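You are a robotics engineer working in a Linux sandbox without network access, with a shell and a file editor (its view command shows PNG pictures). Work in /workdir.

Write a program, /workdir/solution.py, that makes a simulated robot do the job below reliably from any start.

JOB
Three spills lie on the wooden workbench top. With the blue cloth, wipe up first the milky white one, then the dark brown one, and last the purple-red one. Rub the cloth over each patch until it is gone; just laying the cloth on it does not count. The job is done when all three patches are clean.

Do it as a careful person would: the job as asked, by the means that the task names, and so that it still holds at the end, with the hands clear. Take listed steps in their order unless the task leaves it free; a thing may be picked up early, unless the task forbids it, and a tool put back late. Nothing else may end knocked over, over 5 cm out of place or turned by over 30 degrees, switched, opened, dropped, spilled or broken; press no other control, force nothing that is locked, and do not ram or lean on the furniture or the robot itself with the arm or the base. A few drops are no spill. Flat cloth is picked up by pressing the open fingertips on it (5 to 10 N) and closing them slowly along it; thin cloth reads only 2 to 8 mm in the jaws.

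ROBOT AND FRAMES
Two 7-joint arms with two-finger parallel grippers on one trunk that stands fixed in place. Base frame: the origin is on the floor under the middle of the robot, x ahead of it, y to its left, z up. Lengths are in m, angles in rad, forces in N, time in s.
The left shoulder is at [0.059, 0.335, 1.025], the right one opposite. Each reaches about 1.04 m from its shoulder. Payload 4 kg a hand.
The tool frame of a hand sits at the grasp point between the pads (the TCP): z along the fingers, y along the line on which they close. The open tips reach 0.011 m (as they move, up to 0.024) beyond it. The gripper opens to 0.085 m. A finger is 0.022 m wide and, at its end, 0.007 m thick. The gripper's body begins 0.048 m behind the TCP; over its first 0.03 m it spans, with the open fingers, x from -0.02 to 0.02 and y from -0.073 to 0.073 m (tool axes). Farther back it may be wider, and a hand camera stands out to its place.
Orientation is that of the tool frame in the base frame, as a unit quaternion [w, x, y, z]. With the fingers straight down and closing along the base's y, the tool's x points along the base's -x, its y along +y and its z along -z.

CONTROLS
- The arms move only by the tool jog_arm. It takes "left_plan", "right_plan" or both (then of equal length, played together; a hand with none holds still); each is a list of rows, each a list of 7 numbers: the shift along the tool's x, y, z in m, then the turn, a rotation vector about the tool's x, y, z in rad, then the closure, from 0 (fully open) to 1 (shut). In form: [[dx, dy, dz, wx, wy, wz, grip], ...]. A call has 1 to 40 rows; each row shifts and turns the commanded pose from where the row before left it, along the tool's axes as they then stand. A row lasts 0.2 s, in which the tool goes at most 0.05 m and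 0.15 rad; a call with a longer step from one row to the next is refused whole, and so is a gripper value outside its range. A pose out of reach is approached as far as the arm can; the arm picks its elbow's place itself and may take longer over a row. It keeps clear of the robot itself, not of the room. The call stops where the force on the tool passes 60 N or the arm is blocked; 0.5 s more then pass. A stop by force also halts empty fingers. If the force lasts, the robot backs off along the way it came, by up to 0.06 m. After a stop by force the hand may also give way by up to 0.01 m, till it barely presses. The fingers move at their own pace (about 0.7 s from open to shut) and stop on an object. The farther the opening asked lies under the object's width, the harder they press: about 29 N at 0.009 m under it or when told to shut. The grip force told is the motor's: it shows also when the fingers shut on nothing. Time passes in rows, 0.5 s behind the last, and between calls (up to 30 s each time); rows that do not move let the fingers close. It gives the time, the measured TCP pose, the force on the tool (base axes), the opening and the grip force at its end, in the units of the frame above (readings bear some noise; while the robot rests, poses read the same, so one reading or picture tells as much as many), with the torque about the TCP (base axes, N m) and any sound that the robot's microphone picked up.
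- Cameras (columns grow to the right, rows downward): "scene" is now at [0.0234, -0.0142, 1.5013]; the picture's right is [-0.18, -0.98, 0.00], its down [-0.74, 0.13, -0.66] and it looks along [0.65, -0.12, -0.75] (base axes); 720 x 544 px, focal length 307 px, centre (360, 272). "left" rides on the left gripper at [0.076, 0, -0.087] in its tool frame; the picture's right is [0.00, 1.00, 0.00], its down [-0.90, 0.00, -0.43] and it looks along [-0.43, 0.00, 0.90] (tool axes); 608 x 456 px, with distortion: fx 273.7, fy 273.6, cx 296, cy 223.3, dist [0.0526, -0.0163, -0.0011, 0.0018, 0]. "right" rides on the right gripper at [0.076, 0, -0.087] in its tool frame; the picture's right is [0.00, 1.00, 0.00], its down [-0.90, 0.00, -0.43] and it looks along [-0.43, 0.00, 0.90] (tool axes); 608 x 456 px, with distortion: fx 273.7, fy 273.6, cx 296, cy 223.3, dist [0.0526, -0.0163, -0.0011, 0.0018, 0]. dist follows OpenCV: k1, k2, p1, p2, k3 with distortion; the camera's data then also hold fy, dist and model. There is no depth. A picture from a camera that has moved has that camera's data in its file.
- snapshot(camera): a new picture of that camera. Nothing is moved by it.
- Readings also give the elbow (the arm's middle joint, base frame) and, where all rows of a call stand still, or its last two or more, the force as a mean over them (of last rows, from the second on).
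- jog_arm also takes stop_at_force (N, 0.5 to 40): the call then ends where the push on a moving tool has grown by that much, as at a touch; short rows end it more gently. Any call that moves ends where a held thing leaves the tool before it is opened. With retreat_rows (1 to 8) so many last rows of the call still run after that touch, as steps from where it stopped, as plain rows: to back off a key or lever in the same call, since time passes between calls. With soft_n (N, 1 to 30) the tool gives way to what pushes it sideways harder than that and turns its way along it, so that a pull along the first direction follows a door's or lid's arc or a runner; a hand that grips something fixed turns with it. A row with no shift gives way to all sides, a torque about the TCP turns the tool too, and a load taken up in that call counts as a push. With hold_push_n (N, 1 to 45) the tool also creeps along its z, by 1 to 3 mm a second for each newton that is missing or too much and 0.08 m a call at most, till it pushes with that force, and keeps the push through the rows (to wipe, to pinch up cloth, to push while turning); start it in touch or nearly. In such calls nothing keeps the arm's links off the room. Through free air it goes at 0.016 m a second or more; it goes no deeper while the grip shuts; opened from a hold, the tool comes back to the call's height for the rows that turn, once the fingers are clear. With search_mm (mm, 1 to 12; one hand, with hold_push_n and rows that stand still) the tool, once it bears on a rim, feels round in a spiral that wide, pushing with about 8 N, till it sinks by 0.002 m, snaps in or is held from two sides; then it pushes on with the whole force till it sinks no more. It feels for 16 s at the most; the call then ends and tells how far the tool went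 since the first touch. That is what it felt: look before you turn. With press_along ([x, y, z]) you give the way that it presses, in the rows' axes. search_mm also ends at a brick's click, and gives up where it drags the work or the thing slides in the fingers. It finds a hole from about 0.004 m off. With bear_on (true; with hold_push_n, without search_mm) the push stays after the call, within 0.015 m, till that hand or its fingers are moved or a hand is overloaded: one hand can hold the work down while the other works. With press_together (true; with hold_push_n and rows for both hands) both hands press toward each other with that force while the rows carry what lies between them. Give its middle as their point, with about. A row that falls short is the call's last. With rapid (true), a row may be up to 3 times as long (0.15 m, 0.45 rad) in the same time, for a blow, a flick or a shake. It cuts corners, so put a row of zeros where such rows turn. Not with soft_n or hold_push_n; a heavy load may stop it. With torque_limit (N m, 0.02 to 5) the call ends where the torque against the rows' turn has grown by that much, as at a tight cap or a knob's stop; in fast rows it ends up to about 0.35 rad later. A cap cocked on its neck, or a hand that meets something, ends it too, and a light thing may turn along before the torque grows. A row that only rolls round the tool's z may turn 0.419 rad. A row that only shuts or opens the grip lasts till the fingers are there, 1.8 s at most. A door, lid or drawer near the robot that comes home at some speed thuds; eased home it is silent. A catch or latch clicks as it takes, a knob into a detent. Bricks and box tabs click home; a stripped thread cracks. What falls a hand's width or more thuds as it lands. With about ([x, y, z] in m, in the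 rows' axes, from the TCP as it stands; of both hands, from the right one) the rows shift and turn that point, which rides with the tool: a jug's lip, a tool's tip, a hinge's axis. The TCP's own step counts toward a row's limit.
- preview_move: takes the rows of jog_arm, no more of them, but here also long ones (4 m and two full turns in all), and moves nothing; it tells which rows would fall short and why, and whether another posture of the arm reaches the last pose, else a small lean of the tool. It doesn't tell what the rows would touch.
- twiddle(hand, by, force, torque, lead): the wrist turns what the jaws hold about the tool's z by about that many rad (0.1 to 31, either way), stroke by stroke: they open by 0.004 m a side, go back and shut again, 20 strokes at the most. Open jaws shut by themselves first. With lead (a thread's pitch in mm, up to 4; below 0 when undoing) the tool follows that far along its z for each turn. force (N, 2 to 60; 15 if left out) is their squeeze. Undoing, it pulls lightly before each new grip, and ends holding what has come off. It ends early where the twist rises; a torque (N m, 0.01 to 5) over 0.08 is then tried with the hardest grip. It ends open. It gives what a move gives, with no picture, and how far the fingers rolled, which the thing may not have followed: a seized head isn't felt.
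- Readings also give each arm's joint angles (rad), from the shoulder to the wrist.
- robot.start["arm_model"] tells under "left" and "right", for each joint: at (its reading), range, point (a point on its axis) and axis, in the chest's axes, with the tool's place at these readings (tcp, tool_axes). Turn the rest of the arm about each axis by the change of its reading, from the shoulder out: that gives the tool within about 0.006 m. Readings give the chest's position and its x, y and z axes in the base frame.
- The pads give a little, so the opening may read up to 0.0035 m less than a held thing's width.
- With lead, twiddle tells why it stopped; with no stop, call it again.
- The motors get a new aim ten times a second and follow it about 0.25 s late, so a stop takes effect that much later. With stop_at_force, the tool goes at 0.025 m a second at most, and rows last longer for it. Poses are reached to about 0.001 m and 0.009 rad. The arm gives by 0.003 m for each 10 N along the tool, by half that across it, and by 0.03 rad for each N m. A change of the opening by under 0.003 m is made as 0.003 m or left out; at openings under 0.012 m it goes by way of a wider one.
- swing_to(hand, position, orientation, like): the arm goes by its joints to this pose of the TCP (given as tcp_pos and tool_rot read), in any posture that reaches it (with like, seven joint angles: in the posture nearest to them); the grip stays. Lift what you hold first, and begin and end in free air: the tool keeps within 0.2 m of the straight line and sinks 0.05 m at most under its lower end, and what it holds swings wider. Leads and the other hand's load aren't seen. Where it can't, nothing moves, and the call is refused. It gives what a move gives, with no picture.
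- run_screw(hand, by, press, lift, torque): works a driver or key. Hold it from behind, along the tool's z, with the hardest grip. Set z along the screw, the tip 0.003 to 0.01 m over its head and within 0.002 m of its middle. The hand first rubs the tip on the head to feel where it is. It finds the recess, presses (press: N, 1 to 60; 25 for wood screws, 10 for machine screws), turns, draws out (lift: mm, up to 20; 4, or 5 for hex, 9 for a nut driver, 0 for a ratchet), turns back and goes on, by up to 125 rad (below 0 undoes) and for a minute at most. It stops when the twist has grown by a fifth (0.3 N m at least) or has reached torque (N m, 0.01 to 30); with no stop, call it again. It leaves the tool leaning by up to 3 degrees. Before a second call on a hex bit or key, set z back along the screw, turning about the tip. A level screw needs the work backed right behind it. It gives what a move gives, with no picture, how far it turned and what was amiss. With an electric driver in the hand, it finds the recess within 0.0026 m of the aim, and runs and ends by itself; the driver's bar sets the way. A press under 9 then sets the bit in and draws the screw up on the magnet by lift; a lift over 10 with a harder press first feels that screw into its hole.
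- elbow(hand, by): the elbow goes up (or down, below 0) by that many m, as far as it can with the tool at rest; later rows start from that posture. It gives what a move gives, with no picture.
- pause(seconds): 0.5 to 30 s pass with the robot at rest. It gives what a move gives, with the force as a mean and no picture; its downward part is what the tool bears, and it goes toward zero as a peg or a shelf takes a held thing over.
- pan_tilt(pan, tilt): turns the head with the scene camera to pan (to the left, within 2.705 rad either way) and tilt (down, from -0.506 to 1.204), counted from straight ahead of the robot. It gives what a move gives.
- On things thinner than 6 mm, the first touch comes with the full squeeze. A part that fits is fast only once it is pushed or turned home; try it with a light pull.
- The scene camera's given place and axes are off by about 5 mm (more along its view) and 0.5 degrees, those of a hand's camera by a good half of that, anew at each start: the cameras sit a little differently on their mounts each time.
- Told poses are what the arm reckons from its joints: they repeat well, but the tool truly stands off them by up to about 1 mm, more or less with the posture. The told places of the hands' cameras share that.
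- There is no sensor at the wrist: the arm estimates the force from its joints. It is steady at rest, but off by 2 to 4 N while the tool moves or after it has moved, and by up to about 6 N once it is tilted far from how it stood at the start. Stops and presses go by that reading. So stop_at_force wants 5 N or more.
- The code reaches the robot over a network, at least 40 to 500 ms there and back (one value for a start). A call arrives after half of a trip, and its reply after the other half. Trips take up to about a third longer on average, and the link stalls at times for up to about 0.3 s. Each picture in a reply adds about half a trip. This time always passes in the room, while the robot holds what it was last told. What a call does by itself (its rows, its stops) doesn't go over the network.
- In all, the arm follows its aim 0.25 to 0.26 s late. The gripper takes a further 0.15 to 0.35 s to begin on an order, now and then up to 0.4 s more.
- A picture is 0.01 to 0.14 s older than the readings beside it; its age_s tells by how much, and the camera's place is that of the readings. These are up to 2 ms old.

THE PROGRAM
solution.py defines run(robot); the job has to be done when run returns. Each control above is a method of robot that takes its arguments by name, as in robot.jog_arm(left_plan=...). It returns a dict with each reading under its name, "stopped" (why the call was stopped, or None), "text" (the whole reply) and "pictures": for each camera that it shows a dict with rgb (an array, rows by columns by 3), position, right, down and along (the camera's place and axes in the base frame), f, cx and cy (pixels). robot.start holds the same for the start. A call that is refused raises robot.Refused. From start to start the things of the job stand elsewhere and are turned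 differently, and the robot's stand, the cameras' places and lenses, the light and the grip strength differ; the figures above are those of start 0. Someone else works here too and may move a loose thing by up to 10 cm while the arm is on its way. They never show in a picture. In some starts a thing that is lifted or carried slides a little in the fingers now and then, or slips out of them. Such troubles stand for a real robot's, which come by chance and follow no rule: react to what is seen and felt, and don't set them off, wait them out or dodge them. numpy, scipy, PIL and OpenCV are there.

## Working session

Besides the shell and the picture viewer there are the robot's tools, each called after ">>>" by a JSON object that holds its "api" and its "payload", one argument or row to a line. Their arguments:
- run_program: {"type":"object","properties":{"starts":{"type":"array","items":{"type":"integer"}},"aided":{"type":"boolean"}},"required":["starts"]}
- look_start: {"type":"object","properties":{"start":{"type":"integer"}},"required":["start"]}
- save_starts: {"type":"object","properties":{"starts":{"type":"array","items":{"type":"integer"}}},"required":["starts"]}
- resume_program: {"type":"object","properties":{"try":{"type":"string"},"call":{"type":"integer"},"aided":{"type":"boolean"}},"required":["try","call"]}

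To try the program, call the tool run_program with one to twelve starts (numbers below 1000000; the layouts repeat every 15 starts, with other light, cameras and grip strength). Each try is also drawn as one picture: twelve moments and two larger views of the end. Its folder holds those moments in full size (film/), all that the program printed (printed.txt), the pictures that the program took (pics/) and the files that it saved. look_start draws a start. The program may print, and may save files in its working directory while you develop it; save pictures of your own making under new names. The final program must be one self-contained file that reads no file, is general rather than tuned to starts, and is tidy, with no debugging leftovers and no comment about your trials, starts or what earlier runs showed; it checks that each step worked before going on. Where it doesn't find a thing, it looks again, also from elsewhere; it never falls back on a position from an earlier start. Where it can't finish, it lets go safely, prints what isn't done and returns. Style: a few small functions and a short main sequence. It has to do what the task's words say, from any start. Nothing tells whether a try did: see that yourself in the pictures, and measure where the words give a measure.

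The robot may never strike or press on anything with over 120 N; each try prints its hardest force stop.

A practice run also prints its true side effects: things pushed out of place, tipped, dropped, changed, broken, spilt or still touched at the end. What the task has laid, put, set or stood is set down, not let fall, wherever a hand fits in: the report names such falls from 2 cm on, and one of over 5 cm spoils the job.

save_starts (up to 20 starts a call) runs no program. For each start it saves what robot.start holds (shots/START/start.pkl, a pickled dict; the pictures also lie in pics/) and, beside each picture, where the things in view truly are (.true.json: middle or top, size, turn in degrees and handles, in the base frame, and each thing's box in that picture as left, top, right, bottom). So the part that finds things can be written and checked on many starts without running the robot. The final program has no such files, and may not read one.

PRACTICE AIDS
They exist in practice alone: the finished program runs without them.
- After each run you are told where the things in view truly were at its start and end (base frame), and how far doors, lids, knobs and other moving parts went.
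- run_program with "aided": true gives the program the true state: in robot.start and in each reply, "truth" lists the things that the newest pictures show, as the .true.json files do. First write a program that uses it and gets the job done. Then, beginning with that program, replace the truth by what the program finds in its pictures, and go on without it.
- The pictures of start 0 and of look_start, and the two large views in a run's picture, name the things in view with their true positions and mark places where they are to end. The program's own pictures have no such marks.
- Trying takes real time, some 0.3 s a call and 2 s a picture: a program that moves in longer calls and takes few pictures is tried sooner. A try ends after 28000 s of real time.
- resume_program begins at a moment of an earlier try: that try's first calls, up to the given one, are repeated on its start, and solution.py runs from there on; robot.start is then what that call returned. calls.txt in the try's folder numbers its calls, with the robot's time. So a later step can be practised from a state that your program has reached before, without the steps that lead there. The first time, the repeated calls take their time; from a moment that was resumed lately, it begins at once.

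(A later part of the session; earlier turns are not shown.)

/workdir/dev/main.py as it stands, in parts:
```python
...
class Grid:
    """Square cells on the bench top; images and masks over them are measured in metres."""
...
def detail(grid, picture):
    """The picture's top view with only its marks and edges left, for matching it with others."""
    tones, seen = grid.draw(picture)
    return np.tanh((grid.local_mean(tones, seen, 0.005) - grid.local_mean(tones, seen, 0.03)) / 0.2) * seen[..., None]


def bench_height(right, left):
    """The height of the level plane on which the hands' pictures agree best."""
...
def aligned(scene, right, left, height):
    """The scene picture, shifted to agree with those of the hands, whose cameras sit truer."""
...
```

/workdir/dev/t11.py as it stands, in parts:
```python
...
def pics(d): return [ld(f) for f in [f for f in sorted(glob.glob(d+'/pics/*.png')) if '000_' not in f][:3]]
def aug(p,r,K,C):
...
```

```bash
cd /workdir && wc -l dev/main.py && cat dev/main.py
```

```text
533 dev/main.py
"""Wipe three spills off the workbench with the blue cloth, in the order asked.

The right hand pinches the cloth up, rubs each patch until its camera sees bare
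wood there, and lays the cloth back. The left hand only lends its camera.
"""
from contextlib import suppress
from dataclasses import dataclass

import cv2
import numpy as np
from scipy.spatial.transform import Rotation

# Colours are log RGB turned into three tones: lightness, red over blue, green over both.
TO_TONES = np.array([[1, 1, 1], [3, 0, -3], [-1.5, 3, -1.5]], np.float32).T / 3
BLACK = 8  # added to RGB before the log
# In the order of wiping: each spill's tones relative to the wood, and how far they may vary.
SPILLS = {
    "milky white": ((0.15, -0.35, -0.01), (0.15, 0.17, 0.05)),
    "dark brown": ((-1.10, 0.90, 0.00), (0.40, 0.50, 0.17)),
    "purple-red": ((-0.72, 0.31, -0.21), (0.25, 0.25, 0.09)),
}
WOOD_SPREAD = np.array([0.02, 0.004])  # of the two colour tones in bare wood
FAINT, PLAIN = 3.5, 8  # strengths of a stain, in units of that spread
MAP_X, MAP_Y = (0.40, 1.10), (-0.75, 0.65)  # the part of the bench within reach

# Poses to look from: TCP, heading and lean of the fingers.
LEFT_LOOK = ((0.44, 0.45, 1.16), -0.55, 0.9)
RIGHT_LOOKS = [((0.58, -0.36, 1.13), 0.7, 0.9), ((0.58, -0.05, 1.15), 0.3, 0.6), ((0.60, -0.30, 1.15), -0.1, 0.55)]

ARM_REACH = 0.695  # shoulder to wrist, with some bend left in the elbow
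WRIST_NEAREST = 0.385  # out from the shoulder; nearer, the upper arm comes upright, which is singular
HAND_LENGTH = 0.31  # wrist to TCP
LEAN_ON_TOP = 1.0  # beyond this the gripper's body comes too near the top
REACH_ON_TOP = 0.985  # shoulder to fingertips, at that lean
CLOTH_SPREAD = 0.125  # how far the bunched cloth reaches from the fingertips
LOOK_HEIGHT = 0.23  # of the TCP over the top
LANE = 0.025  # between strokes
PINCH_FORCE, RUB_FORCE = 7, 12
ROUNDS, PICK_UPS = 7, 12  # at the most: of rubbing for each spill, and of the cloth in all


class GaveUp(Exception):
    """The job can't go on."""


class ClothLost(Exception):
    """The cloth has left the fingers."""


# ---------------------------------------------------------------- seeing

def project(picture, points):
    """Pixel columns and rows of base-frame points."""
    offset = points - picture["position"]
    depth = np.maximum(offset @ picture["along"], 1e-3)
    x, y = (np.clip(offset @ picture[axis] / depth, -2, 2) for axis in ("right", "down"))
    k1, k2, p1, p2, k3 = picture.get("dist", np.zeros(5))
    r2 = x * x + y * y
    gain = np.where(r2 < 3, 1 + r2 * (k1 + r2 * (k2 + r2 * k3)), 10)
    u = (x * gain + 2 * p1 * x * y + p2 * (r2 + 2 * x * x)) * picture["f"] + picture["cx"]
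    v = (y * gain + 2 * p2 * x * y + p1 * (r2 + 2 * y * y)) * picture.get("fy", picture["f"]) + picture["cy"]
    return u.astype(np.float32), v.astype(np.float32)


class Grid:
    """Square cells on the bench top; images and masks over them are measured in metres."""

    def __init__(self, height, cell):
        self.height, self.cell = height, cell
        self.xy = np.stack(np.meshgrid(np.arange(*MAP_X, cell), np.arange(*MAP_Y, cell), indexing="ij"), -1)

    def draw(self, picture):
        """The picture as seen from straight above, in tones, and the cells that it covers."""
        u, v = project(picture, np.dstack([self.xy, np.full(self.xy.shape[:2], self.height)]))
        rows, columns = picture["rgb"].shape[:2]
        rgb = cv2.remap(picture["rgb"], u, v, cv2.INTER_LINEAR)
        seen = (u > 1) & (u < columns - 2) & (v > 1) & (v < rows - 2)
        return np.log(self.blur(rgb, 0.0015) + BLACK) @ TO_TONES, seen

    def blur(self, image, sigma):
        return cv2.GaussianBlur(image.astype(np.float32), (0, 0), sigma / self.cell)

    def local_mean(self, image, mask, sigma):
        return self.blur(image * mask[..., None], sigma) / (self.blur(mask, sigma)[..., None] + 1e-9)

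    def grow(self, mask, by):
        """The mask widened by that much, or narrowed where it is below zero."""
        outside = ~mask if by > 0 else mask
        beyond = cv2.distanceTransform(outside.astype(np.uint8), cv2.DIST_L2, 5) * self.cell > abs(by)
        return ~beyond if by > 0 else beyond

    def area(self, mask):
        return mask.sum() * self.cell ** 2

    def middle(self, mask):
        return self.xy[mask].mean(0)

    def blobs(self, mask, least, most):
        """The mask's connected parts with an area in that range, specks and lines left out."""
        solid = self.grow(self.grow(mask, -0.005), 0.005)
        count, labels, stats, _ = cv2.connectedComponentsWithStats(solid.astype(np.uint8))
        return [labels == i for i in range(1, count) if least < stats[i, cv2.CC_STAT_AREA] * self.cell ** 2 < most]

    def nearest(self, mask, point):
        cells = self.xy[mask]
        return cells[np.linalg.norm(cells - point, axis=1).argmin()]


class View:
    """What one picture shows on the bench top: bare wood, blue, and tones relative to the wood."""

    def __init__(self, grid, picture):
        self.tones, self.seen = grid.draw(picture)
        light, warmth = self.tones[..., 0], self.tones[..., 1]
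        self.overexposed = (np.exp(self.tones @ np.linalg.inv(TO_TONES)) - BLACK > 246).any(-1)
        self.blue = self.seen & (warmth < -0.15) & (light > 3.7)
        warm = self.seen & (warmth > 0.25) & (warmth < 0.9) & (light > 4.4)
        self.usual = np.median(self.tones[warm], axis=0) if warm.any() else np.full(3, np.inf)
        woody = self.seen & (np.abs(self.tones - self.usual) < (0.5, 0.17, 0.06)).all(-1)
        self.relative = self.tones - grid.local_mean(self.tones, woody, 0.04)
        self.wood = self.seen & (np.abs(self.relative) < (0.3, 0.13, 0.06)).all(-1) & (grid.blur(woody, 0.04) > 0.02)


@dataclass
class Bench:
    grid: Grid
    spills: dict  # name: mask, in the order of wiping
    cloth: np.ndarray  # mask of the cloth as first seen
    free: np.ndarray  # mask of the top where nothing stands
    workable: np.ndarray  # mask of where the fingertips reach and have room


def detail(grid, picture):
    """The picture's top view with only its marks and edges left, for matching it with others."""
    tones, seen = grid.draw(picture)
    return np.tanh((grid.local_mean(tones, seen, 0.005) - grid.local_mean(tones, seen, 0.03)) / 0.2) * seen[..., None]


def bench_height(right, left):
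    """The height of the level plane on which the hands' pictures agree best."""
    def agreement(height):
        grid = Grid(height, 0.005)
        return (detail(grid, right) * detail(grid, left)).sum()

    rough = max(np.arange(0.65, 1.0, 0.01), key=agreement)
    return max(rough + np.arange(-0.008, 0.009, 0.002), key=agreement)


def aligned(scene, right, left, height):
    """The scene picture, shifted to agree with those of the hands, whose cameras sit truer."""
    grid, most = Grid(height, 0.005), 16
    known = (detail(grid, right) + detail(grid, left))[most:-most, most:-most]
    match = cv2.matchTemplate(detail(grid, scene), known, cv2.TM_CCORR)
    shift = (np.array(np.unravel_index(match.argmax(), match.shape)) - most) * grid.cell
    return {**scene, "position": scene["position"] - np.r_[shift, 0]}


def wood_round(grid, view, blob):
    """The share of bare wood in a ring round the blob."""
    return view.wood[grid.grow(blob, 0.02) & ~grid.grow(blob, 0.008)].mean()


def sightings(grid, view):
    """Pairs of name and mask: even patches of a spill's colour, and the lightest blue sheet, lying on wood."""
    for blob in grid.blobs(view.seen & ~view.wood, 0.001, 0.016):
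        core = view.relative[grid.grow(blob, -0.004)]
        if len(core) and core[:, 0].std() < 0.2 and wood_round(grid, view, blob) > 0.6:
            for name, (tones, spread) in SPILLS.items():
                if (np.abs(np.median(core, axis=0) - tones) < spread).all():
                    yield name, blob
    sheets = [blob for blob in grid.blobs(view.blue, 0.015, 0.1) if wood_round(grid, view, blob) > 0.4]
    lightness = [np.median(view.tones[blob][:, 0]) - view.usual[0] for blob in sheets]
    if sheets and max(lightness) > -0.65:
        yield "cloth", sheets[np.argmax(lightness)]


def read_bench(scene, right, left, shoulder):
    """The bench as the pictures show it, or None. Only what lies flat is at one place in two views."""
    grid = Grid(bench_height(right, left), 0.002)
    views = [View(grid, picture) for picture in (aligned(scene, right, left, grid.height), right, left)]
    votes = {name: np.zeros(grid.xy.shape[:2]) for name in [*SPILLS, "cloth"]}
    for view in views:
        for name, blob in sightings(grid, view):
            votes[name] += blob
    found = {}
    for name, count in votes.items():
        agreed = grid.blobs(count >= 2, 0.0008, 0.1)
        if not agreed:
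            return None
        found[name] = max(agreed, key=lambda blob: count[blob].mean())
    bare = np.any([view.wood for view in views], axis=0) & ~np.any([view.blue for view in views], axis=0)
    flat = np.any([bare, *found.values(), grid.grow(found["cloth"], 0.06) & (votes["cloth"] > 0)], axis=0)
    free, cloth = grid.grow(grid.grow(flat, 0.015), -0.035), found.pop("cloth")
    in_reach = np.linalg.norm(grid.xy - shoulder[:2], axis=-1) < REACH_ON_TOP
    return Bench(grid, found, cloth, free, grid.grow(free, -0.035) & in_reach)


def cloth_in(bench, picture):
    """Mask of the cloth lying on the free top within reach, or None."""
    blobs = bench.grid.blobs(View(bench.grid, picture).blue & bench.free, 0.004, 0.1)
    return max((blob for blob in blobs if (blob & bench.workable).any()), key=np.sum, default=None)


def remnant_in(bench, name, picture, faint_too):
    """Mask of what is left of the spill (empty when it's gone), or None if its place is hidden."""
    grid, view, patch = bench.grid, View(bench.grid, picture), bench.spills[name]
    dark_grey = (view.relative[..., 0] < -0.7) & (view.tones[..., 1] < 0.25)
    hidden = grid.grow(~view.seen | view.blue | dark_grey, 0.012)
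    if hidden[grid.grow(patch, 0.01)].mean() > 0.02:
        return None
    wood = grid.local_mean(view.tones, view.wood & bench.free & ~hidden & ~grid.grow(patch, 0.015), 0.035)
    spread = WOOD_SPREAD * (1 + 2 * view.overexposed[grid.grow(patch, 0.06)].mean())  # clipping distorts colours
    tint = np.array(SPILLS[name][0][1:]) / spread
    stain = grid.blur(view.tones - wood, 0.003)[..., 1:] / spread @ (tint / np.linalg.norm(tint))
    stain *= grid.grow(patch, 0.03) & bench.free & ~hidden
    marks = grid.blobs(stain > PLAIN, 0, 1) + (grid.blobs(stain > FAINT, 0.00015, 1) if faint_too else [])
    return np.any([np.zeros_like(patch), *marks], axis=0)


# ---------------------------------------------------------------- moving

def facing(heading, lean, roll=0.0):
    """Fingers down, then leant forward along the heading; without roll the camera is on top."""
    return Rotation.from_euler("ZYX", [heading, -lean, np.pi]) * Rotation.from_euler("z", roll)


def rows_along(poses, grip, step=0.045):
    """jog_arm rows that lead from the first pose through the others."""
    rows = []
    for (start, turn), (end, end_turn) in zip(poses, poses[1:]):
        shift, twist = np.subtract(end, start), (turn.inv() * end_turn).as_rotvec()
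        count = int(max(np.linalg.norm(shift) / step, np.linalg.norm(twist) / 0.14)) + 1
        for _ in range(count):
            rows.append(np.r_[turn.inv().apply(shift / count), twist / count, grip].tolist())
            turn = turn * Rotation.from_rotvec(twist / count)
    return rows


class Hand:
    """The right hand, with the robot's latest readings."""

    def __init__(self, robot):
        self.robot, self.readings = robot, robot.start
        self.shoulder = np.add(robot.start["chest position"], robot.start["arm_model"]["right"]["point"][1])
        self.holding = False
        self.carry_height = None  # of the TCP, for the hanging cloth to clear the top

    def pose(self, side="right"):
        w, x, y, z = self.readings[side + "_tool_rot"]
        return np.array(self.readings[side + "_tcp_pos"]), Rotation.from_quat([x, y, z, w])

    def has_cloth(self):
        return self.readings["right_gripper_width"] > 0.0015

    def picture(self, camera="right"):
        return self.robot.snapshot(camera=camera)["pictures"][camera]

    def aimed(self, xy, z, lean, most=1.45):
        """A pose there that heads away from the shoulder and leans that much, as far as the reach allows."""
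        dx, dy, dz = np.r_[xy, z] - self.shoulder
        out = np.hypot(dx, dy)
        lean = min(lean, np.arcsin(np.clip((out - WRIST_NEAREST) / HAND_LENGTH, 0, 1)))
        while lean < most and ARM_REACH < np.hypot(out - HAND_LENGTH * np.sin(lean), dz + HAND_LENGTH * np.cos(lean)):
            lean += 0.01
        return np.r_[xy, z], facing(np.arctan2(dy, dx), lean)

    def play(self, rows, **options):
        """Run the rows; tells why they were stopped, if they were."""
        for first in range(0, len(rows), 40):
            self.readings = self.robot.jog_arm(right_plan=rows[first:first + 40], **options)
            stopped = self.readings["stopped"]
            if stopped and self.holding:
                self.readings = self.robot.jog_arm(right_plan=[[0, 0, 0, 0, 0, 0, 1]])  # emptied jaws shut
            if self.holding and not self.has_cloth():
                self.holding = False
                raise ClothLost
            if stopped:
                return stopped
        return None

    def follow(self, poses, step=0.045, **options):
        return self.play(rows_along([self.pose(), *poses], float(self.holding), step), **options)

    def move(self, *poses):
        """Go through free air, and see that the hand got there."""
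        for way in (poses, poses[-1:]):
            stopped = self.follow(way) or ""
            if np.linalg.norm(self.pose()[0] - poses[-1][0]) < 0.02:
                return
            if "force" in stopped or "block" in stopped:
                break
        raise GaveUp(f"the hand didn't get to {np.round(poses[-1][0], 2)}: {stopped or 'out of reach'}")

    def rise(self, z):
        place, turn = self.pose()
        if place[2] < z - 0.01:
            self.move((place + (0, 0, 0.02), turn), self.aimed(place[:2], z, np.arccos(-turn.as_matrix()[2, 2])))

    def touch_down(self, top):
        place, turn = self.pose()
        if not self.follow([(np.r_[place[:2], top - 0.02], turn)], 0.004, stop_at_force=6):
            raise GaveUp("the bench top wasn't felt where it was seen")

    def pressing(self, force):
        """jog_arm options to bear straight down with that force."""
        return {"hold_push_n": force, "press_along": self.pose()[1].inv().apply([0, 0, -1]).tolist()}

    def set_grip(self, grips, **options):
        self.play([[0, 0, 0, 0, 0, 0, float(grip)] for grip in grips], **options)

    def release(self):
        self.holding = False
        self.set_grip([0.7, 0.35, 0, 0])


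# ---------------------------------------------------------------- the steps

def clear_the_view(hand):
    """Take both hands aside, rolled over so that their cameras are on top, and face the bench."""
    plans = {}
    for side, (place, heading, lean), roll in (("left", LEFT_LOOK, np.pi / 2), ("right", RIGHT_LOOKS[0], -np.pi / 2)):
        start = hand.pose(side)
        half_way = ((start[0] + place) / 2, facing(heading / 3, lean / 3, roll))
        plans[side + "_plan"] = rows_along([start, half_way, (place, facing(heading, lean))], 0)
    count = max(map(len, plans.values()))
    hand.robot.jog_arm(**{name: rows + [[0] * 7] * (count - len(rows)) for name, rows in plans.items()})
    hand.readings = hand.robot.pan_tilt(pan=0.0, tilt=0.72)


def look_around(hand, cameras):
    """Yield pictures of those cameras, with the right hand at another place each time."""
    for place, heading, lean in RIGHT_LOOKS:
        if np.linalg.norm(hand.pose()[0] - place) > 0.02:
            hand.move((place, facing(heading, lean)))
        yield [hand.picture(camera) for camera in cameras]


def survey(hand):
    clear_the_view(hand)
    for pictures in look_around(hand, ("scene", "right", "left")):
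        bench = read_bench(*pictures, hand.shoulder)
        if bench:
            return bench
    raise GaveUp("the cloth and the three spills weren't all found")


def search_cloth(hand, bench):
    hand.rise(bench.grid.height + LOOK_HEIGHT)
    for pictures in look_around(hand, ("right", "left")):
        for picture in pictures:
            cloth = cloth_in(bench, picture)
            if cloth is not None:
                return cloth
    raise GaveUp("the cloth isn't within reach on the bench top")


def pinch_spot(bench, cloth):
    """The workable spot with the most cloth round it."""
    return bench.grid.xy[bench.workable][bench.grid.blur(cloth, 0.05)[bench.workable].argmax()]


def look_down_on(hand, bench, spot):
    """The cloth as the hand's camera sees it from over that spot, or None."""
    hand.move(hand.aimed(spot - (0.08, 0), bench.grid.height + LOOK_HEIGHT, 0.45))
    return cloth_in(bench, hand.picture())


def uncovered(grid, cloth, picture):
    """Whether the picture shows wood well within the place where the cloth was."""
    return grid.area(View(grid, picture).wood & grid.grow(cloth, -0.025)) > 0.001


def pick_up(hand, bench, cloth):
    """Pinch the cloth up by its middle; cloth is where it was last seen. Gives the pinch pose, or None."""
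    grid, top = bench.grid, bench.grid.height
    for _ in range(3):
        spot = pinch_spot(bench, cloth)
        cloth = look_down_on(hand, bench, spot)
        if cloth is None:
            return None
        if np.linalg.norm(pinch_spot(bench, cloth) - spot) < 0.04:
            break
    spread_out = grid.area(cloth) > 0.8 * grid.area(bench.cloth)
    from_head = View(grid, hand.picture("scene")).blue & grid.grow(cloth, 0.02)
    place, turn = hand.aimed(pinch_spot(bench, cloth), top + 0.05, 0.26 if spread_out else 0.7, LEAN_ON_TOP)
    hand.move((place + (0, 0, 0.04), turn), (place, turn))
    hand.touch_down(top)
    if spread_out and (uncovered(grid, cloth, hand.picture()) or uncovered(grid, from_head, hand.picture("scene"))):
        return None  # it was moved meanwhile
    hand.set_grip([0] * 3 + list(np.linspace(0, 1, 14)[1:]) + [1] * 2, **hand.pressing(PINCH_FORCE))
    hand.holding = hand.has_cloth()
    hand.carry_height = top + (0.23 if spread_out else 0.30)
    return (place, turn) if hand.holding else None


def strokes(bench, patch, waiting):
    """Fingertip points that cross the patch lane by lane, both ways, clear of things and of the waiting spills."""
    grid, allowed = bench.grid, bench.workable.copy()
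    for spill in waiting:
        allowed &= ~grid.grow(spill, CLOTH_SPREAD)
    middle = grid.middle(patch)
    half = np.maximum(np.ptp(grid.xy[patch], axis=0) / 2 + 0.01, 0.04)
    away = np.sign(middle - grid.middle(waiting[0])) if waiting else np.ones(2)
    points = []
    for along in (1, 0):
        across = 1 - along
        width = half[across] - LANE / 2
        for lane in np.linspace(width, -width, int(np.ceil(2 * width / LANE)) + 1):
            ends = np.zeros((2, 2))
            ends[:, along], ends[:, across] = (half[along], -half[along]), lane
            points += list(ends if len(points) % 4 == 0 else ends[::-1])
    return [grid.nearest(allowed, middle + away * point) for point in points], away


def rim_laps(bench, patch):
    """Fingertip points that go twice round the patch's rim, for drops that were pushed over it."""
    angles = np.linspace(0, 2 * np.pi, 10, endpoint=False)
    laps = (bench.grid.xy[bench.grid.grow(patch, by) & bench.workable] for by in (0.015, 0.003))
    return [cells[(cells @ (np.cos(angle), np.sin(angle))).argmax()] for cells in laps for angle in angles]


def rub(hand, bench, patch, waiting, rim_too):
    """Lay the cloth down so that it trails away from the waiting spills, rub the patch and lift it again."""
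    top = bench.grid.height
    points, away = strokes(bench, patch, waiting)
    if rim_too:
        points += rim_laps(bench, patch)
    farthest = max(points, key=lambda point: np.linalg.norm(point - hand.shoulder[:2]))
    turn = hand.aimed(farthest, top + 0.035, 0.8, LEAN_ON_TOP)[1]
    tips = turn.apply([0, 0, 0.018])[:2]
    beside = bench.grid.middle(patch) + (-0.02, 0.11 * away[1])
    hand.move(hand.aimed(beside, hand.carry_height, 0.8), hand.aimed(beside, hand.carry_height - 0.07, 0.8),
              (np.r_[points[0] - tips, top + 0.06], turn))
    hand.touch_down(top)
    place, turn = hand.pose()
    hand.follow([(np.r_[point - tips, place[2]], turn) for point in points[1:]], 0.025, **hand.pressing(RUB_FORCE))
    hand.rise(hand.carry_height)


def inspect(hand, bench, name, faint_too):
    """Hold the cloth aside, over the bench, and look at what is left of the spill."""
    grid = bench.grid
    x = np.mean([grid.middle(patch)[0] for patch in bench.spills.values()])
    for aside, camera in ((0.22, "right"), (0.30, "right"), (0.30, "left")):
        hand.move(hand.aimed((x, grid.middle(bench.spills[name])[1] - aside), hand.carry_height, 0.6))
        remnant = remnant_in(bench, name, hand.picture(camera), faint_too)
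        if remnant is not None:
            return remnant
    return bench.spills[name]


def lay_down(hand, bench, home):
    """Set the cloth down at the pose it was taken from and draw the open hand back. Tells if it lies there."""
    place, turn = home
    hand.rise(hand.carry_height)
    hand.move(hand.aimed(place[:2], hand.carry_height, 0.45), (place + (0, 0, 0.015), turn))
    hand.touch_down(bench.grid.height)
    hand.release()
    hand.rise(bench.grid.height + LOOK_HEIGHT)
    cloth = look_down_on(hand, bench, place[:2])
    return cloth is not None and np.linalg.norm(bench.grid.middle(cloth) - place[:2]) < 0.08


# ---------------------------------------------------------------- the job

class Job:
    """The steps that need the cloth in hand. Whenever it slips out, it is picked up again."""

    def __init__(self, hand, bench):
        self.hand, self.bench = hand, bench
        self.home, self.pick_ups = None, 0

    def take_cloth(self):
        hand = self.hand
        while not hand.holding:
            self.pick_ups += 1
            if self.pick_ups > PICK_UPS:
                raise GaveUp("the cloth doesn't stay in the fingers")
            cloth = self.bench.cloth if self.pick_ups == 1 else search_cloth(hand, self.bench)
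            pose = pick_up(hand, self.bench, cloth)
            self.home = self.home or pose
        hand.rise(hand.carry_height)

    def with_cloth(self, step, *arguments):
        while True:
            try:
                self.take_cloth()
                return step(self.hand, self.bench, *arguments)
            except ClothLost:
                print("The cloth slipped out; picking it up again.")

    def wipe(self, name, later):
        """Rub until two looks in a row show bare wood, as the last film can be too thin to see."""
        patch, waiting = self.bench.spills[name], [self.bench.spills[other] for other in later]
        remnant, clean_looks = patch, 0
        for done in range(ROUNDS):
            rim_too = done > 0  # on the rim the cloth may brush the next spill, so that comes last
            self.with_cloth(rub, patch | remnant, waiting, rim_too)
            faint_too = done < ROUNDS - 3  # a faint mark that outlasts so much rubbing is the wood's own
            remnant = self.with_cloth(inspect, name, faint_too)
            clean_looks = 0 if remnant.any() else clean_looks + 1
            if clean_looks == 2:
                return
        raise GaveUp(f"the {name} spill doesn't come off")

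    def put_cloth_back(self):
        while not self.with_cloth(lay_down, self.home):
            print("The cloth isn't at its place yet.")

    def let_go(self):
        """Leave the cloth on the bench and the hand clear of it, as far as the arm can still move."""
        with suppress(GaveUp, ClothLost, self.hand.robot.Refused):
            if self.hand.holding:
                lay_down(self.hand, self.bench, self.home)
        with suppress(GaveUp, self.hand.robot.Refused):
            self.hand.release()
            self.hand.rise(self.bench.grid.height + LOOK_HEIGHT)


def run(robot):
    hand, job, dirty = Hand(robot), None, list(SPILLS)
    try:
        job = Job(hand, survey(hand))
        while dirty:
            job.wipe(dirty[0], dirty[1:])
            print(f"The {dirty[0]} spill is gone.")
            dirty = dirty[1:]
        job.put_cloth_back()
    except (GaveUp, robot.Refused) as reason:
        if job:
            job.let_go()
        undone = [f"wiping up the {name} spill" for name in dirty] or ["putting the cloth back"]
        print(f"Stopped: {reason}. Not done: {', '.join(undone)}.")
```

```bash
cd /workdir && cat dev/t11.py && cat dev/chk.py && cat dev/dbg.py && ls runs | tail -20
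```

```text
import sys; sys.path.insert(0,'dev')
from t6 import *
import json
from multiprocessing import Pool
np.set_printoptions(precision=3,suppress=True,linewidth=200)
S=sorted(glob.glob('runs/007_*')+glob.glob('runs/012_*')+glob.glob('runs/010_*'))
def pics(d): return [ld(f) for f in [f for f in sorted(glob.glob(d+'/pics/*.png')) if '000_' not in f][:3]]
def aug(p,r,K,C):
    p=dict(p); x=(p['rgb']/255.).astype('f4')
    if K:
        g=np.exp(r.uniform(-.2,.15)*K+r.uniform(-.05,.05,3)*K); sb=r.uniform(0.01,1.0)*K
        x=cv2.GaussianBlur(x,(0,0),sb)**np.exp(r.uniform(-.08,.08)*K)*g+r.normal(0,r.uniform(0,.012)*K,x.shape)
        p['rgb']=np.clip(x*255,0,255).astype('u1')
    R=Rotation.from_rotvec(r.normal(0,np.radians(.5)*C,3))
    for k in('right','down','along'): p[k]=R.apply(p[k])
    p['position']=p['position']+r.normal(0,.005*C,3)
    return p
def one(a):
    d,seed,K,C=a; s=int(d.split('start')[1]); r=np.random.default_rng(seed*10000+s); cv2.setNumThreads(1)
    c=np.array(json.load(open(f'shots/{s%15}/pics/000_scene.true.json'))['things'][0]['centre'][:2])
    P=[aug(p,r,K,C*f) for p,f in zip(pics(d),(1,.55,.55))]; b=read_bench(*P,SH)
    if b is None:
        g=Grid(0.881,0.002)
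        return s,seed,None,(bench_height(*P[1:]),[[n[:5] for n,_ in sightings(g,View(g,p))] for p in P])
    g=b.grid; e=max(np.linalg.norm(g.middle(m)-c-t) for m,t in zip(b.spills.values(),[(.038,.562),(-.071,.402),(.036,.235)]))
    ar=min(g.area(m) for m in b.spills.values()); wk=min((b.workable&m).sum()/m.sum() for m in b.spills.values())
    sq=(np.abs(g.xy-c)<0.115).all(-1)
    return s,seed,np.array([e,ar*100,g.height-.881,wk,g.area(b.cloth),b.free[sq].mean(),np.linalg.norm(pinch_spot(b,b.cloth)-c)]),0
if __name__=='__main__':
    K,C,n=float(sys.argv[1]),float(sys.argv[2]),int(sys.argv[3])
    with Pool(2) as pool: R=pool.map(one,[(s,k,K,C) for s in S for k in range(n)])
    A=np.array([r[2] for r in R if r[2] is not None]); print(len(A),len(R),'err area dh workable clotharea free spot'); print(np.percentile(A,[0,5,50,95,100],axis=0))
    for r in R:
        if r[2] is None: print(r)
import sys; sys.path.insert(0,'dev')
from t6 import *
# per run: survey top view, then enhanced crops of each patch at its last inspection; prints stain of all patches at each look
rows=[]
for d in sys.argv[1:]:
    b=bench_of(d); N=list(SPILLS); g=b.grid
    fs=[f for f in sorted(glob.glob(d+'/pics/*.png')) if '000_' not in f]
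    k=max(i for i,f in enumerate(fs) if 'scene' in f)
    looks=[f for f in fs[k+1:-1]]
    last={}; line=[]
    for f in looks:
        p=ld(f); y=p['position'][1]
        n=min(N,key=lambda n: min(abs(g.middle(b.spills[n])[1]-a-y) for a in (0.22,0.27)))
        vals=[]
        for m in N:
            st,hid=stain_of(b,m,p); v=b.spills[m]&~hid
            vals.append('%5.1f'%st[v].mean() if v.sum()>0.3*b.spills[m].sum() else '    -')
        line.append(n[0]+':'+''.join(vals))
        if remnant_in(b,n,p,True) is not None: last[n]=p
    print(d[5:],' |'.join(line))
    rows.append(np.hstack([tile(b,n,last[n],d.split('start')[1]+' '+n[:6]) for n in N]))
while len(rows)%3: rows.append(rows[0]*0) if len(rows)!=4 else rows.extend([rows[0]*0]*2)
cv2.imwrite('dev/o.png',np.vstack([np.hstack(rows[i:i+3]) for i in range(0,len(rows),3)])[:,:,::-1])


# ---- development wrapper
class Logged:
    def __init__(s,r): s._r=r; s.start=r.start; s.Refused=r.Refused; s.log=open('log.txt','w')
    def __getattr__(s,n):
        def f(**k):
            r=getattr(s._r,n)(**k)
            ex=[l[:150] for l in r['text'].split('\n') if not l.startswith(('left_','right_','t:','chest','head pan')) and 'allow a turn' not in l]
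            if n=='snapshot':
                t=[t for t in r.get('truth',[]) or [] if 'cloth' in t['name']]
                print('   snap',k['camera'],*[(x['centre'],x.get('own_corners')) for x in t],file=s.log)
            else:
                print(r['t'],n,len(k.get('right_plan',[])),[a for a in k if 'plan' not in a],r['right_tcp_pos'],'F',r['right_ft_force'],'w',r['right_gripper_width'],'q',r['right_joint angles'],ex,file=s.log)
            s.log.flush()
            return r
        return f
_run=run; _inspect=inspect
def inspect(hand,bench,name,k):
    m=_inspect(hand,bench,name,k)
    print(name,'remnant cm2 %.1f'%(bench.grid.area(m)*1e4),'t',hand.readings['t'])
    return m
def run(robot): _run(Logged(robot))
008_start33
008_start7
009_start0
009_start7
009_start9
010_start0
010_start3
010_start7
010_start9
011_start0
011_start7
011_start9
012_start1005
012_start2017
012_start3003
012_start4508
013_start1005
013_start2017
013_start3003
013_start4508
```

```bash
cd /workdir && python - <<'EOF'
s=open('dev/main.py').read()
old=s[s.index("def bench_height("):s.index("def aligned(")]
new='''def bench_height(scene, right, left):
    """The height of the level plane on which the pictures agree best: roughly all three, finely the hands' two."""
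    def agreement(height, pictures):
        details = [detail(Grid(height, 0.005), picture) for picture in pictures]
        return sum((one * other).sum() for one, other in combinations(details, 2))

    rough = max(np.arange(0.65, 1.0, 0.01), key=lambda height: agreement(height, (scene, right, left)))
    return max(rough + np.arange(-0.03, 0.031, 0.002), key=lambda height: agreement(height, (right, left)))


'''
s=s.replace(old,new).replace("Grid(bench_height(right, left), 0.002)","Grid(bench_height(scene, right, left), 0.002)")
s=s.replace("from dataclasses import dataclass\n","from dataclasses import dataclass\nfrom itertools import combinations\n")
open('dev/main.py','w').write(s)
t=open('dev/t11.py').read().replace("bench_height(*P[1:])","bench_height(*P)")
open('dev/t11.py','w').write(t)
EOF
cat dev/t6.py | head -40; nproc; time python dev/t11.py 0 0 1; time python dev/t11.py 1 1 8
```

```text
import sys; sys.path.insert(0,'dev')
from t2 import ld
from main import *
import main,glob
SH=np.array([0.06,-0.335,1.025])
def stain_of(bench,name,picture):
    grid, view, patch = bench.grid, View(bench.grid, picture), bench.spills[name]
    dark_grey = (view.relative[..., 0] < -0.7) & (view.tones[..., 1] < 0.25)
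    hidden = grid.grow(~view.seen | view.blue | dark_grey, 0.012)
    wood = grid.local_mean(view.tones, view.wood & bench.free & ~hidden & ~grid.grow(patch, 0.015), 0.035)
    tint = np.array(SPILLS[name][0][1:]) / WOOD_SPREAD
    return grid.blur(view.tones - wood, 0.003)[..., 1:] / WOOD_SPREAD @ (tint / np.linalg.norm(tint)),hidden
def tile(b,name,p,label):
    g=b.grid; st,hid=stain_of(b,name,p); m=remnant_in(b,name,p,FAINT)
    u,v=project(p,np.dstack([g.xy,np.full(g.xy.shape[:2],g.height)])); o=cv2.remap(p['rgb'],u,v,cv2.INTER_LINEAR)
    s=np.repeat(np.clip(128+st*20,0,255).astype('u1')[...,None],3,-1); s[hid]//=3
    if m is not None: s[m&~g.grow(m,-0.002)]=(255,0,0)
    pa=b.spills[name]; s[pa&~g.grow(pa,-0.002)]=(0,200,0)
    i,j=((g.middle(pa)-g.xy[0,0])/g.cell).astype(int)
    c=lambda a: cv2.resize(a[i-45:i+45,j-45:j+45][::-1,::-1],None,fx=2,fy=2,interpolation=cv2.INTER_NEAREST)
    t=np.vstack([c(o),c(s)]); z=st[pa&~hid]
    cv2.putText(t,label,(2,12),0,.4,(0,0,255)); cv2.putText(t,'%s m%.1f x%.1f'%(None if m is None else round(g.area(m)*1e4,1),z.mean() if len(z) else 0,z.max() if len(z) else 0),(2,195),0,.45,(255,255,0))
    return t
def bench_of(d):
    fs=[f for f in sorted(glob.glob(d+'/pics/*.png')) if '000_' not in f]
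    return read_bench(*[ld(f) for f in fs[:3]],SH)
if __name__=='__main__':
    b=bench_of('runs/008_start0'); N=list(SPILLS); r='runs/006_start0/pics/'
    T=[tile(b,N[k],ld(r+f+'_right.png'),f) for f,k in [('041',0),('052',0),('054',1),('062',1),('070',1),('080',2),('088',2)]]
    U=[]
    for d in('runs/008_start7','runs/008_start33'):
        b=bench_of(d)
        U+=[tile(b,N[k],ld(f),d[-7:]) for k,f in enumerate(sorted(glob.glob(d+'/pics/*right.png'))[-3:])]
    U.append(U[0]*0)
    cv2.imwrite('dev/o.png',np.vstack([np.hstack(T),np.hstack(U)])[:,:,::-1])
2
20 20 err area dh workable clotharea free spot
[[ 0.001  0.444 -0.005  1.     0.052  1.     0.002]
 [ 0.001  0.45  -0.005  1.     0.053  1.     0.002]
 [ 0.005  0.47   0.001  1.     0.056  1.     0.004]
 [ 0.014  0.482  0.007  1.     0.058  1.     0.01 ]
 [ 0.015  0.484  0.007  1.     0.058  1.     0.021]]
159 160 err area dh workable clotharea free spot
[[ 0.001  0.239 -0.067  0.028  0.048  0.734  0.   ]
 [ 0.003  0.427 -0.011  0.958  0.051  1.     0.002]
 [ 0.008  0.467  0.001  1.     0.055  1.     0.008]
 [ 0.021  0.49   0.009  1.     0.06   1.     0.021]
 [ 0.11   0.538  0.019  1.     0.069  1.     0.113]]
(21, 3, None, (np.float64(0.7600000000000001), [['dark ', 'purpl', 'milky', 'cloth'], ['dark ', 'purpl', 'milky'], ['dark ', 'purpl', 'milky', 'cloth']]))
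real	0m13.771s
user	0m23.915s
sys	0m0.736s

real	1m38.473s
user	3m8.032s
sys	0m5.526s
```

```bash
cd /workdir && cat > dev/t12.py <<'EOF'
import sys; sys.path.insert(0,'dev')
from t11 import *
H=np.arange(0.65,1.0,0.01)
def curves(a):
    d,seed,K,C=a; s=int(d.split('start')[1]); r=np.random.default_rng(seed*10000+s); cv2.setNumThreads(1)
    P=[aug(p,r,K,C*f) for p,f in zip(pics(d),(1,.55,.55))]
    out=[]
    for h in H:
        D=[detail(Grid(h,0.005),p) for p in P]
        out.append([(D[0]*D[1]).sum(),(D[0]*D[2]).sum(),(D[1]*D[2]).sum()])
    return d,seed,np.array(out)
if __name__=='__main__':
    with Pool(2) as pool: R=pool.map(curves,[(s,k,1,1) for s in S for k in range(8)])
    import pickle; pickle.dump(R,open('dev/curves.pkl','wb'))
    for d,seed,c in R:
        h3=H[c.sum(1).argmax()]; h2=H[c[:,2].argmax()]
        if abs(h3-.881)>.03 or abs(h2-.881)>.03:
            print(d,seed,h3,h2); print(c.T.round(0).astype(int))
EOF
python dev/t12.py
```

```text
runs/007_start21 2 0.8400000000000002 0.8900000000000002
[[  152   157    98   -76  -156   310  1470  2068  2048  1780  1487  1235  1104  1052  1400  1334   787   492   469   560   302  -203 -1182 -1575 -1628 -1901 -2379 -2701 -2939 -3203 -3493 -3803
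  -3995 -3884 -3946]
 [  353   373   370   460   670   841  1191  1200   911   665   509   436   513   781  1035  1225  1432  1830  2084  2158  2128  1872  1252   335  -601 -1100 -1264 -1265 -1111  -881  -750  -682
   -544  -452  -464]
 [  793   833   939  1019  1109  1275  1811  2280  2050  1732  2097  2334  2423  2493  2606  2860  2856  2923  3129  3011  2742  2681  3095  4256  4695  3166  1945  1683  1775  1593  1272  1072
    728   378   104]]
runs/007_start21 3 0.7300000000000001 0.8900000000000002
[[  100   -69  -252  -240   101   514  1244  2242  2590  2401  2131  1922  1785  1757  1940  2376  2224  1802  1661  1795  1799  1562   933   191    39   156  -830 -1903 -2349 -2152 -1997 -1992
  -2325 -2505 -2637]
 [  363   399   418   519   687   671   789  1438  1754  1644  1407  1266  1122  1120  1122  1209  1224  1255  1396  1548  1712  1873  1946  1769  1159   394  -400  -833  -847  -712  -636  -645
   -518  -361  -192]
 [  805   856   938  1019  1103  1222  1584  2330  2396  2018  2194  2572  2718  2773  2877  3094  3156  3245  3396  3285  3024  2926  3285  4313  5075  3691  2319  1859  1912  1704  1393  1147
    859   445   190]]
runs/007_start23 2 0.8800000000000002 0.7000000000000001
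[[ -168  -270  -414  -533  -349   157   646  1232  1687  1664  1689  1695  1715  1789  2033  2999  3870  4173  4218  4767  5084  5117  5090  5121  5191  5545  5277  4118  3165  2524  2394  2262
   2036  1673  1454]
 [ -276  -248  -218  -141   -30    23    45    89  -135  -265  -479  -542  -668  -872  -972 -1095  -872  -165   991  2475  3930  5045  5272  4789  3950  2991  2186  1680  1530  1495  1448  1381
   1271  1024   829]
 [  533   486   518   675   884  1059   989   732   294  -218   -65   393   494   606   566   322   290   298   296    79  -121   -84   237   879  1004   201  -417  -328   -98   -96  -192  -199
   -309  -451  -324]]
runs/007_start33 3 0.8100000000000002 0.8900000000000002
[[   13   684  1271  1584  1701  1771  1837  2089  2440  3282  3872  3962  3802  3748  3969  3930  3712  3246  2429  1756  1436  1352   619   122  -151   -93  -100  -731 -1716 -2712 -3194 -3398
  -3427 -3403 -3466]
 [  -46   168   121   189   427   776  1208  1732  2189  2800  3075  3130  3111  3491  3662  3766  3946  4232  4428  4763  5020  5074  5022  4475  3610  2516  1443   528  -117  -429  -713  -915
   -993 -1114 -1161]
 [ 1349  1621  1719  1788  1848  1825  1877  1928  2227  2299  2028  1998  2283  2529  2703  2845  2903  3015  3031  3001  2813  2569  2543  2831  3816  3540  2369  1711  1694  1761  1635  1347
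   1150   994   654]]
runs/007_start33 5 0.8000000000000002 0.8900000000000002
[[  148   791  1261  1663  1826  1944  2064  2162  2169  2803  3363  3357  3061  2746  2788  2740  2632  2330  1842  1099   640   652   -64  -717 -1069 -1677 -2233 -2881 -3479 -3719 -3635 -3510
  -3547 -3652 -3865]
 [  422   592   623   605   658   830  1029  1305  1851  2399  2643  2682  2970  3195  3165  3037  2827  2545  2308  2342  2399  2663  3051  3560  4021  4186  3848  3073  1908   884   167  -293
   -570  -580  -544]
 [ 1005  1301  1428  1520  1542  1548  1580  1636  1642  1577  1378  1598  1746  1834  2103  2293  2413  2501  2541  2437  2182  2076  2252  2955  3753  2600  1717  1445  1537  1544  1334  1151
    975   876   438]]
runs/007_start33 6 0.8000000000000002 0.8900000000000002
[[  304   948  1214  1437  1671  1838  1985  2152  2373  3303  3860  3930  3621  3356  3428  3341  3212  2910  2029  1315  1138   852  -178  -726  -998 -1590 -2201 -2937 -3521 -3778 -3647 -3622
  -3670 -3859 -4063]
 [  426   410   341   323   394   608   845  1149  1758  2213  2473  2576  3014  3263  3292  3203  3072  2877  2671  2708  2764  2992  3406  3858  4314  4431  4083  3244  2042   969   212  -270
   -538  -565  -552]
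 [ 1300  1563  1624  1717  1734  1752  1780  1837  1908  1768  1491  1650  1879  1997  2226  2433  2570  2628  2607  2477  2206  2091  2273  2939  3717  2692  1708  1341  1422  1452  1223  1008
    832   741   326]]
runs/007_start6 0 0.8500000000000002 0.8900000000000002
[[ -59 -110 -256 -472 -603 -413  147 1131 1933 2135 2224 2244 2227 2264 2530 3359 3906 3928 3666 3867 3815 3658 3557 3290 3012 3275 3612 2742 1842 1461 1423 1363 1254  947  822]
 [-197 -114   10  144  290  497  664  881  692  423  238   72   10  107  482 1037 2010 3085 4232 5415 6392 6446 5383 4135 3003 2048 1391  994  880  789  668  537  288   63  -99]
 [ 504  497  547  607  749  984 1514 1814 1534  940  747 1088 1271 1387 1493 1377 1504 1605 1698 1523 1244 1164 1503 2372 2715 1636  643  527  768  720  524  428  189  -10 -142]]
runs/007_start6 1 0.8400000000000002 0.8900000000000002
[[  -81   -78  -109  -196  -337  -409    63  1366  2195  2349  2294  2236  2105  1985  2213  2793  2923  2533  2227  2285  2060  1798  1559   843   654   702   438  -172  -664 -1084 -1299 -1553
  -1796 -1945 -2061]
 [   34   141   260   326   456   626   945  1670  2034  2005  1808  1681  1595  1647  2001  2498  3012  3570  4063  4486  4619  4142  2869  1445   314  -482  -769  -867  -747  -531  -455  -401
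   -309  -275  -343]
 [  456   454   513   539   652   827  1333  2139  2422  2023  1640  1886  2171  2294  2509  2780  2747  2859  2973  2949  2671  2501  2757  3464  4082  3169  2074  1613  1690  1569  1291  1127
    950   669   376]]
runs/007_start7 0 0.9200000000000003 0.8800000000000002
[[  234   152    42   -34   -63  -350 -1078 -1262 -1040  -813  -637  -452  -836 -1607 -2035 -2040 -1243  -821  -283   210   913   975   589   -66  -221   168   647  1181  1365  1646  1851  2243
   2953  2689  2324]
 [ -553  -557  -527  -488  -445  -623  -716  -609  -395  -148   227   522   743   854  1087  1419  1823  2025  2037  2089  2068  2241  2592  3148  4078  4975  5377  4865  3649  2189  1103   507
    164    65   101]
 [  -38   -38   -75    82   280   204   -15     6   345   527   842  1008  1001  1107  1234  1249  1141  1134  1137   939   676   915  1935  2407  1481   677   420   541   640   477   364   -36
    249   389   167]]
runs/007_start7 2 0.9300000000000003 0.8800000000000002
[[  240   219   137   142    45  -432 -1049 -1200  -878  -788  -609  -401 -1027 -1622 -1886 -1571  -927  -455    38   402   926   763   253  -190    21   682  1222  1702  1970  2334  2508  3414
   3900  3595  3269]
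 [ -302  -375  -415  -447  -356  -371  -336  -184   -11   133   513   914  1369  1598  1844  2013  2347  2601  2609  2396  2155  1899  1840  2008  2482  3280  4167  4852  4989  4108  2752  1586
    945   534   285]
 [  -62   -68  -161  -130   104   137    64   -72   110   333   532   638   601   648   761   851   807   775   806   774   480   409  1060  1975  1547   738   239   181   354   347   235   -29
   -193   299   120]]
runs/010_start0 2 0.8800000000000002 0.7800000000000001
[[ -15 -142 -277 -414 -540 -614 -644 -578 -388 -138  185  417  452  190 -370 -667 -738 -608  -48  724 1786 2921 4218 4999 4588 3780 2846 1921 1248  898  638  430  262  321  266]
 [-125 -103  -32   57  146  217  250  237  220  174  156  260  422  513  307  229   88  -82  -32  314 1173 1749 1528 1585 1894 2110 2114 2162 2349 2987 3048 2803 2860 2768 2606]
 [  76   23 -162 -406 -333   82  359  523  655  748 1142 2032 2519 2653 2603 2372 2072 1694 1196 1068 1141 1793 2014 1247  486  245  416  238  -33 -111 -220 -192 -128 -174  -68]]
runs/010_start3 2 0.9200000000000003 0.8800000000000002
[[  241   115   -13  -129  -219  -260  -346  -248  -169  -136     5   143   199   189   305   378    94  -439 -1048 -1668 -1992 -1669  -692   716  2524  4008  4317  3726  2736  1540   644   243
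    180   228   331]
 [  -85   -55   -58   -28   -86  -224  -326  -458  -950  -851  -679  -401  -128   -37  -634 -1213 -1571 -1284  -852  -579  -258  -107  -135  -292  -819 -1183 -1108  -624  -208    45    -3   165
    526   907  1020]
 [ -376  -560  -447  -359  -332  -394  -439  -371  -263  -147  -270  -337  -236   -67   -60   121   355   710   923   847   965  1758  3241  3241  1906  1086   962  1109  1041   901   996   895
    802   453   240]]
runs/012_start1005 2 0.8100000000000002 0.8700000000000002
[[   13   165   261   258   201    81   -82  -246  -380  -516  -602  -603  -499  -296    -8   328   518   362  -267  -794 -1236 -1381 -1106  -765  -498    33   630   998  1001   775   510   439
    506   561   633]
 [ -128   -53     9    82   194   262   230   172   115    59    32    37    67   155   309   404   515   551   199  -457  -428  -814 -1242 -1468 -1570 -1824 -1508 -1053 -1248 -1781 -1934 -1881
  -2125 -2333 -2172]
 [ -202  -186  -167  -228  -406  -554  -358     3   220   440   714  1260  1604  1859  2133  2392  2516  2497  2246  1955  1879  2309  3493  2953  1434   822   926   906   603   348   291   149
    102    49    45]]
runs/012_start4508 3 0.8400000000000002 0.8800000000000002
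[[ -568  -574  -449   -65   135   556  1081  1572  1945  2228  2319  2286  2025  1727  1782  1972  2177  2410  2522  2566  2512  2353  1877  1152   492   -14  -520  -925 -1355 -1679 -1766 -1579
  -1297 -1018  -714]
 [  279   404   545   622   604   578   728   760   619   298   -22   -55   -85  -103    -3  -725 -1206 -1402 -1357 -1260 -1930 -2493 -2725 -2376 -2237 -2391 -3073 -3465 -3558 -3608 -3827 -3775
  -3659 -3645 -3677]
 [ -199  -216  -113  -160   -35   107     2  -510  -886  -735  -586  -472  -411  -346  -143   -18   121   302   607   753   631   849  1621  2899  2775  1465   837   923  1017   805   534   592
    583   486   373]]
```

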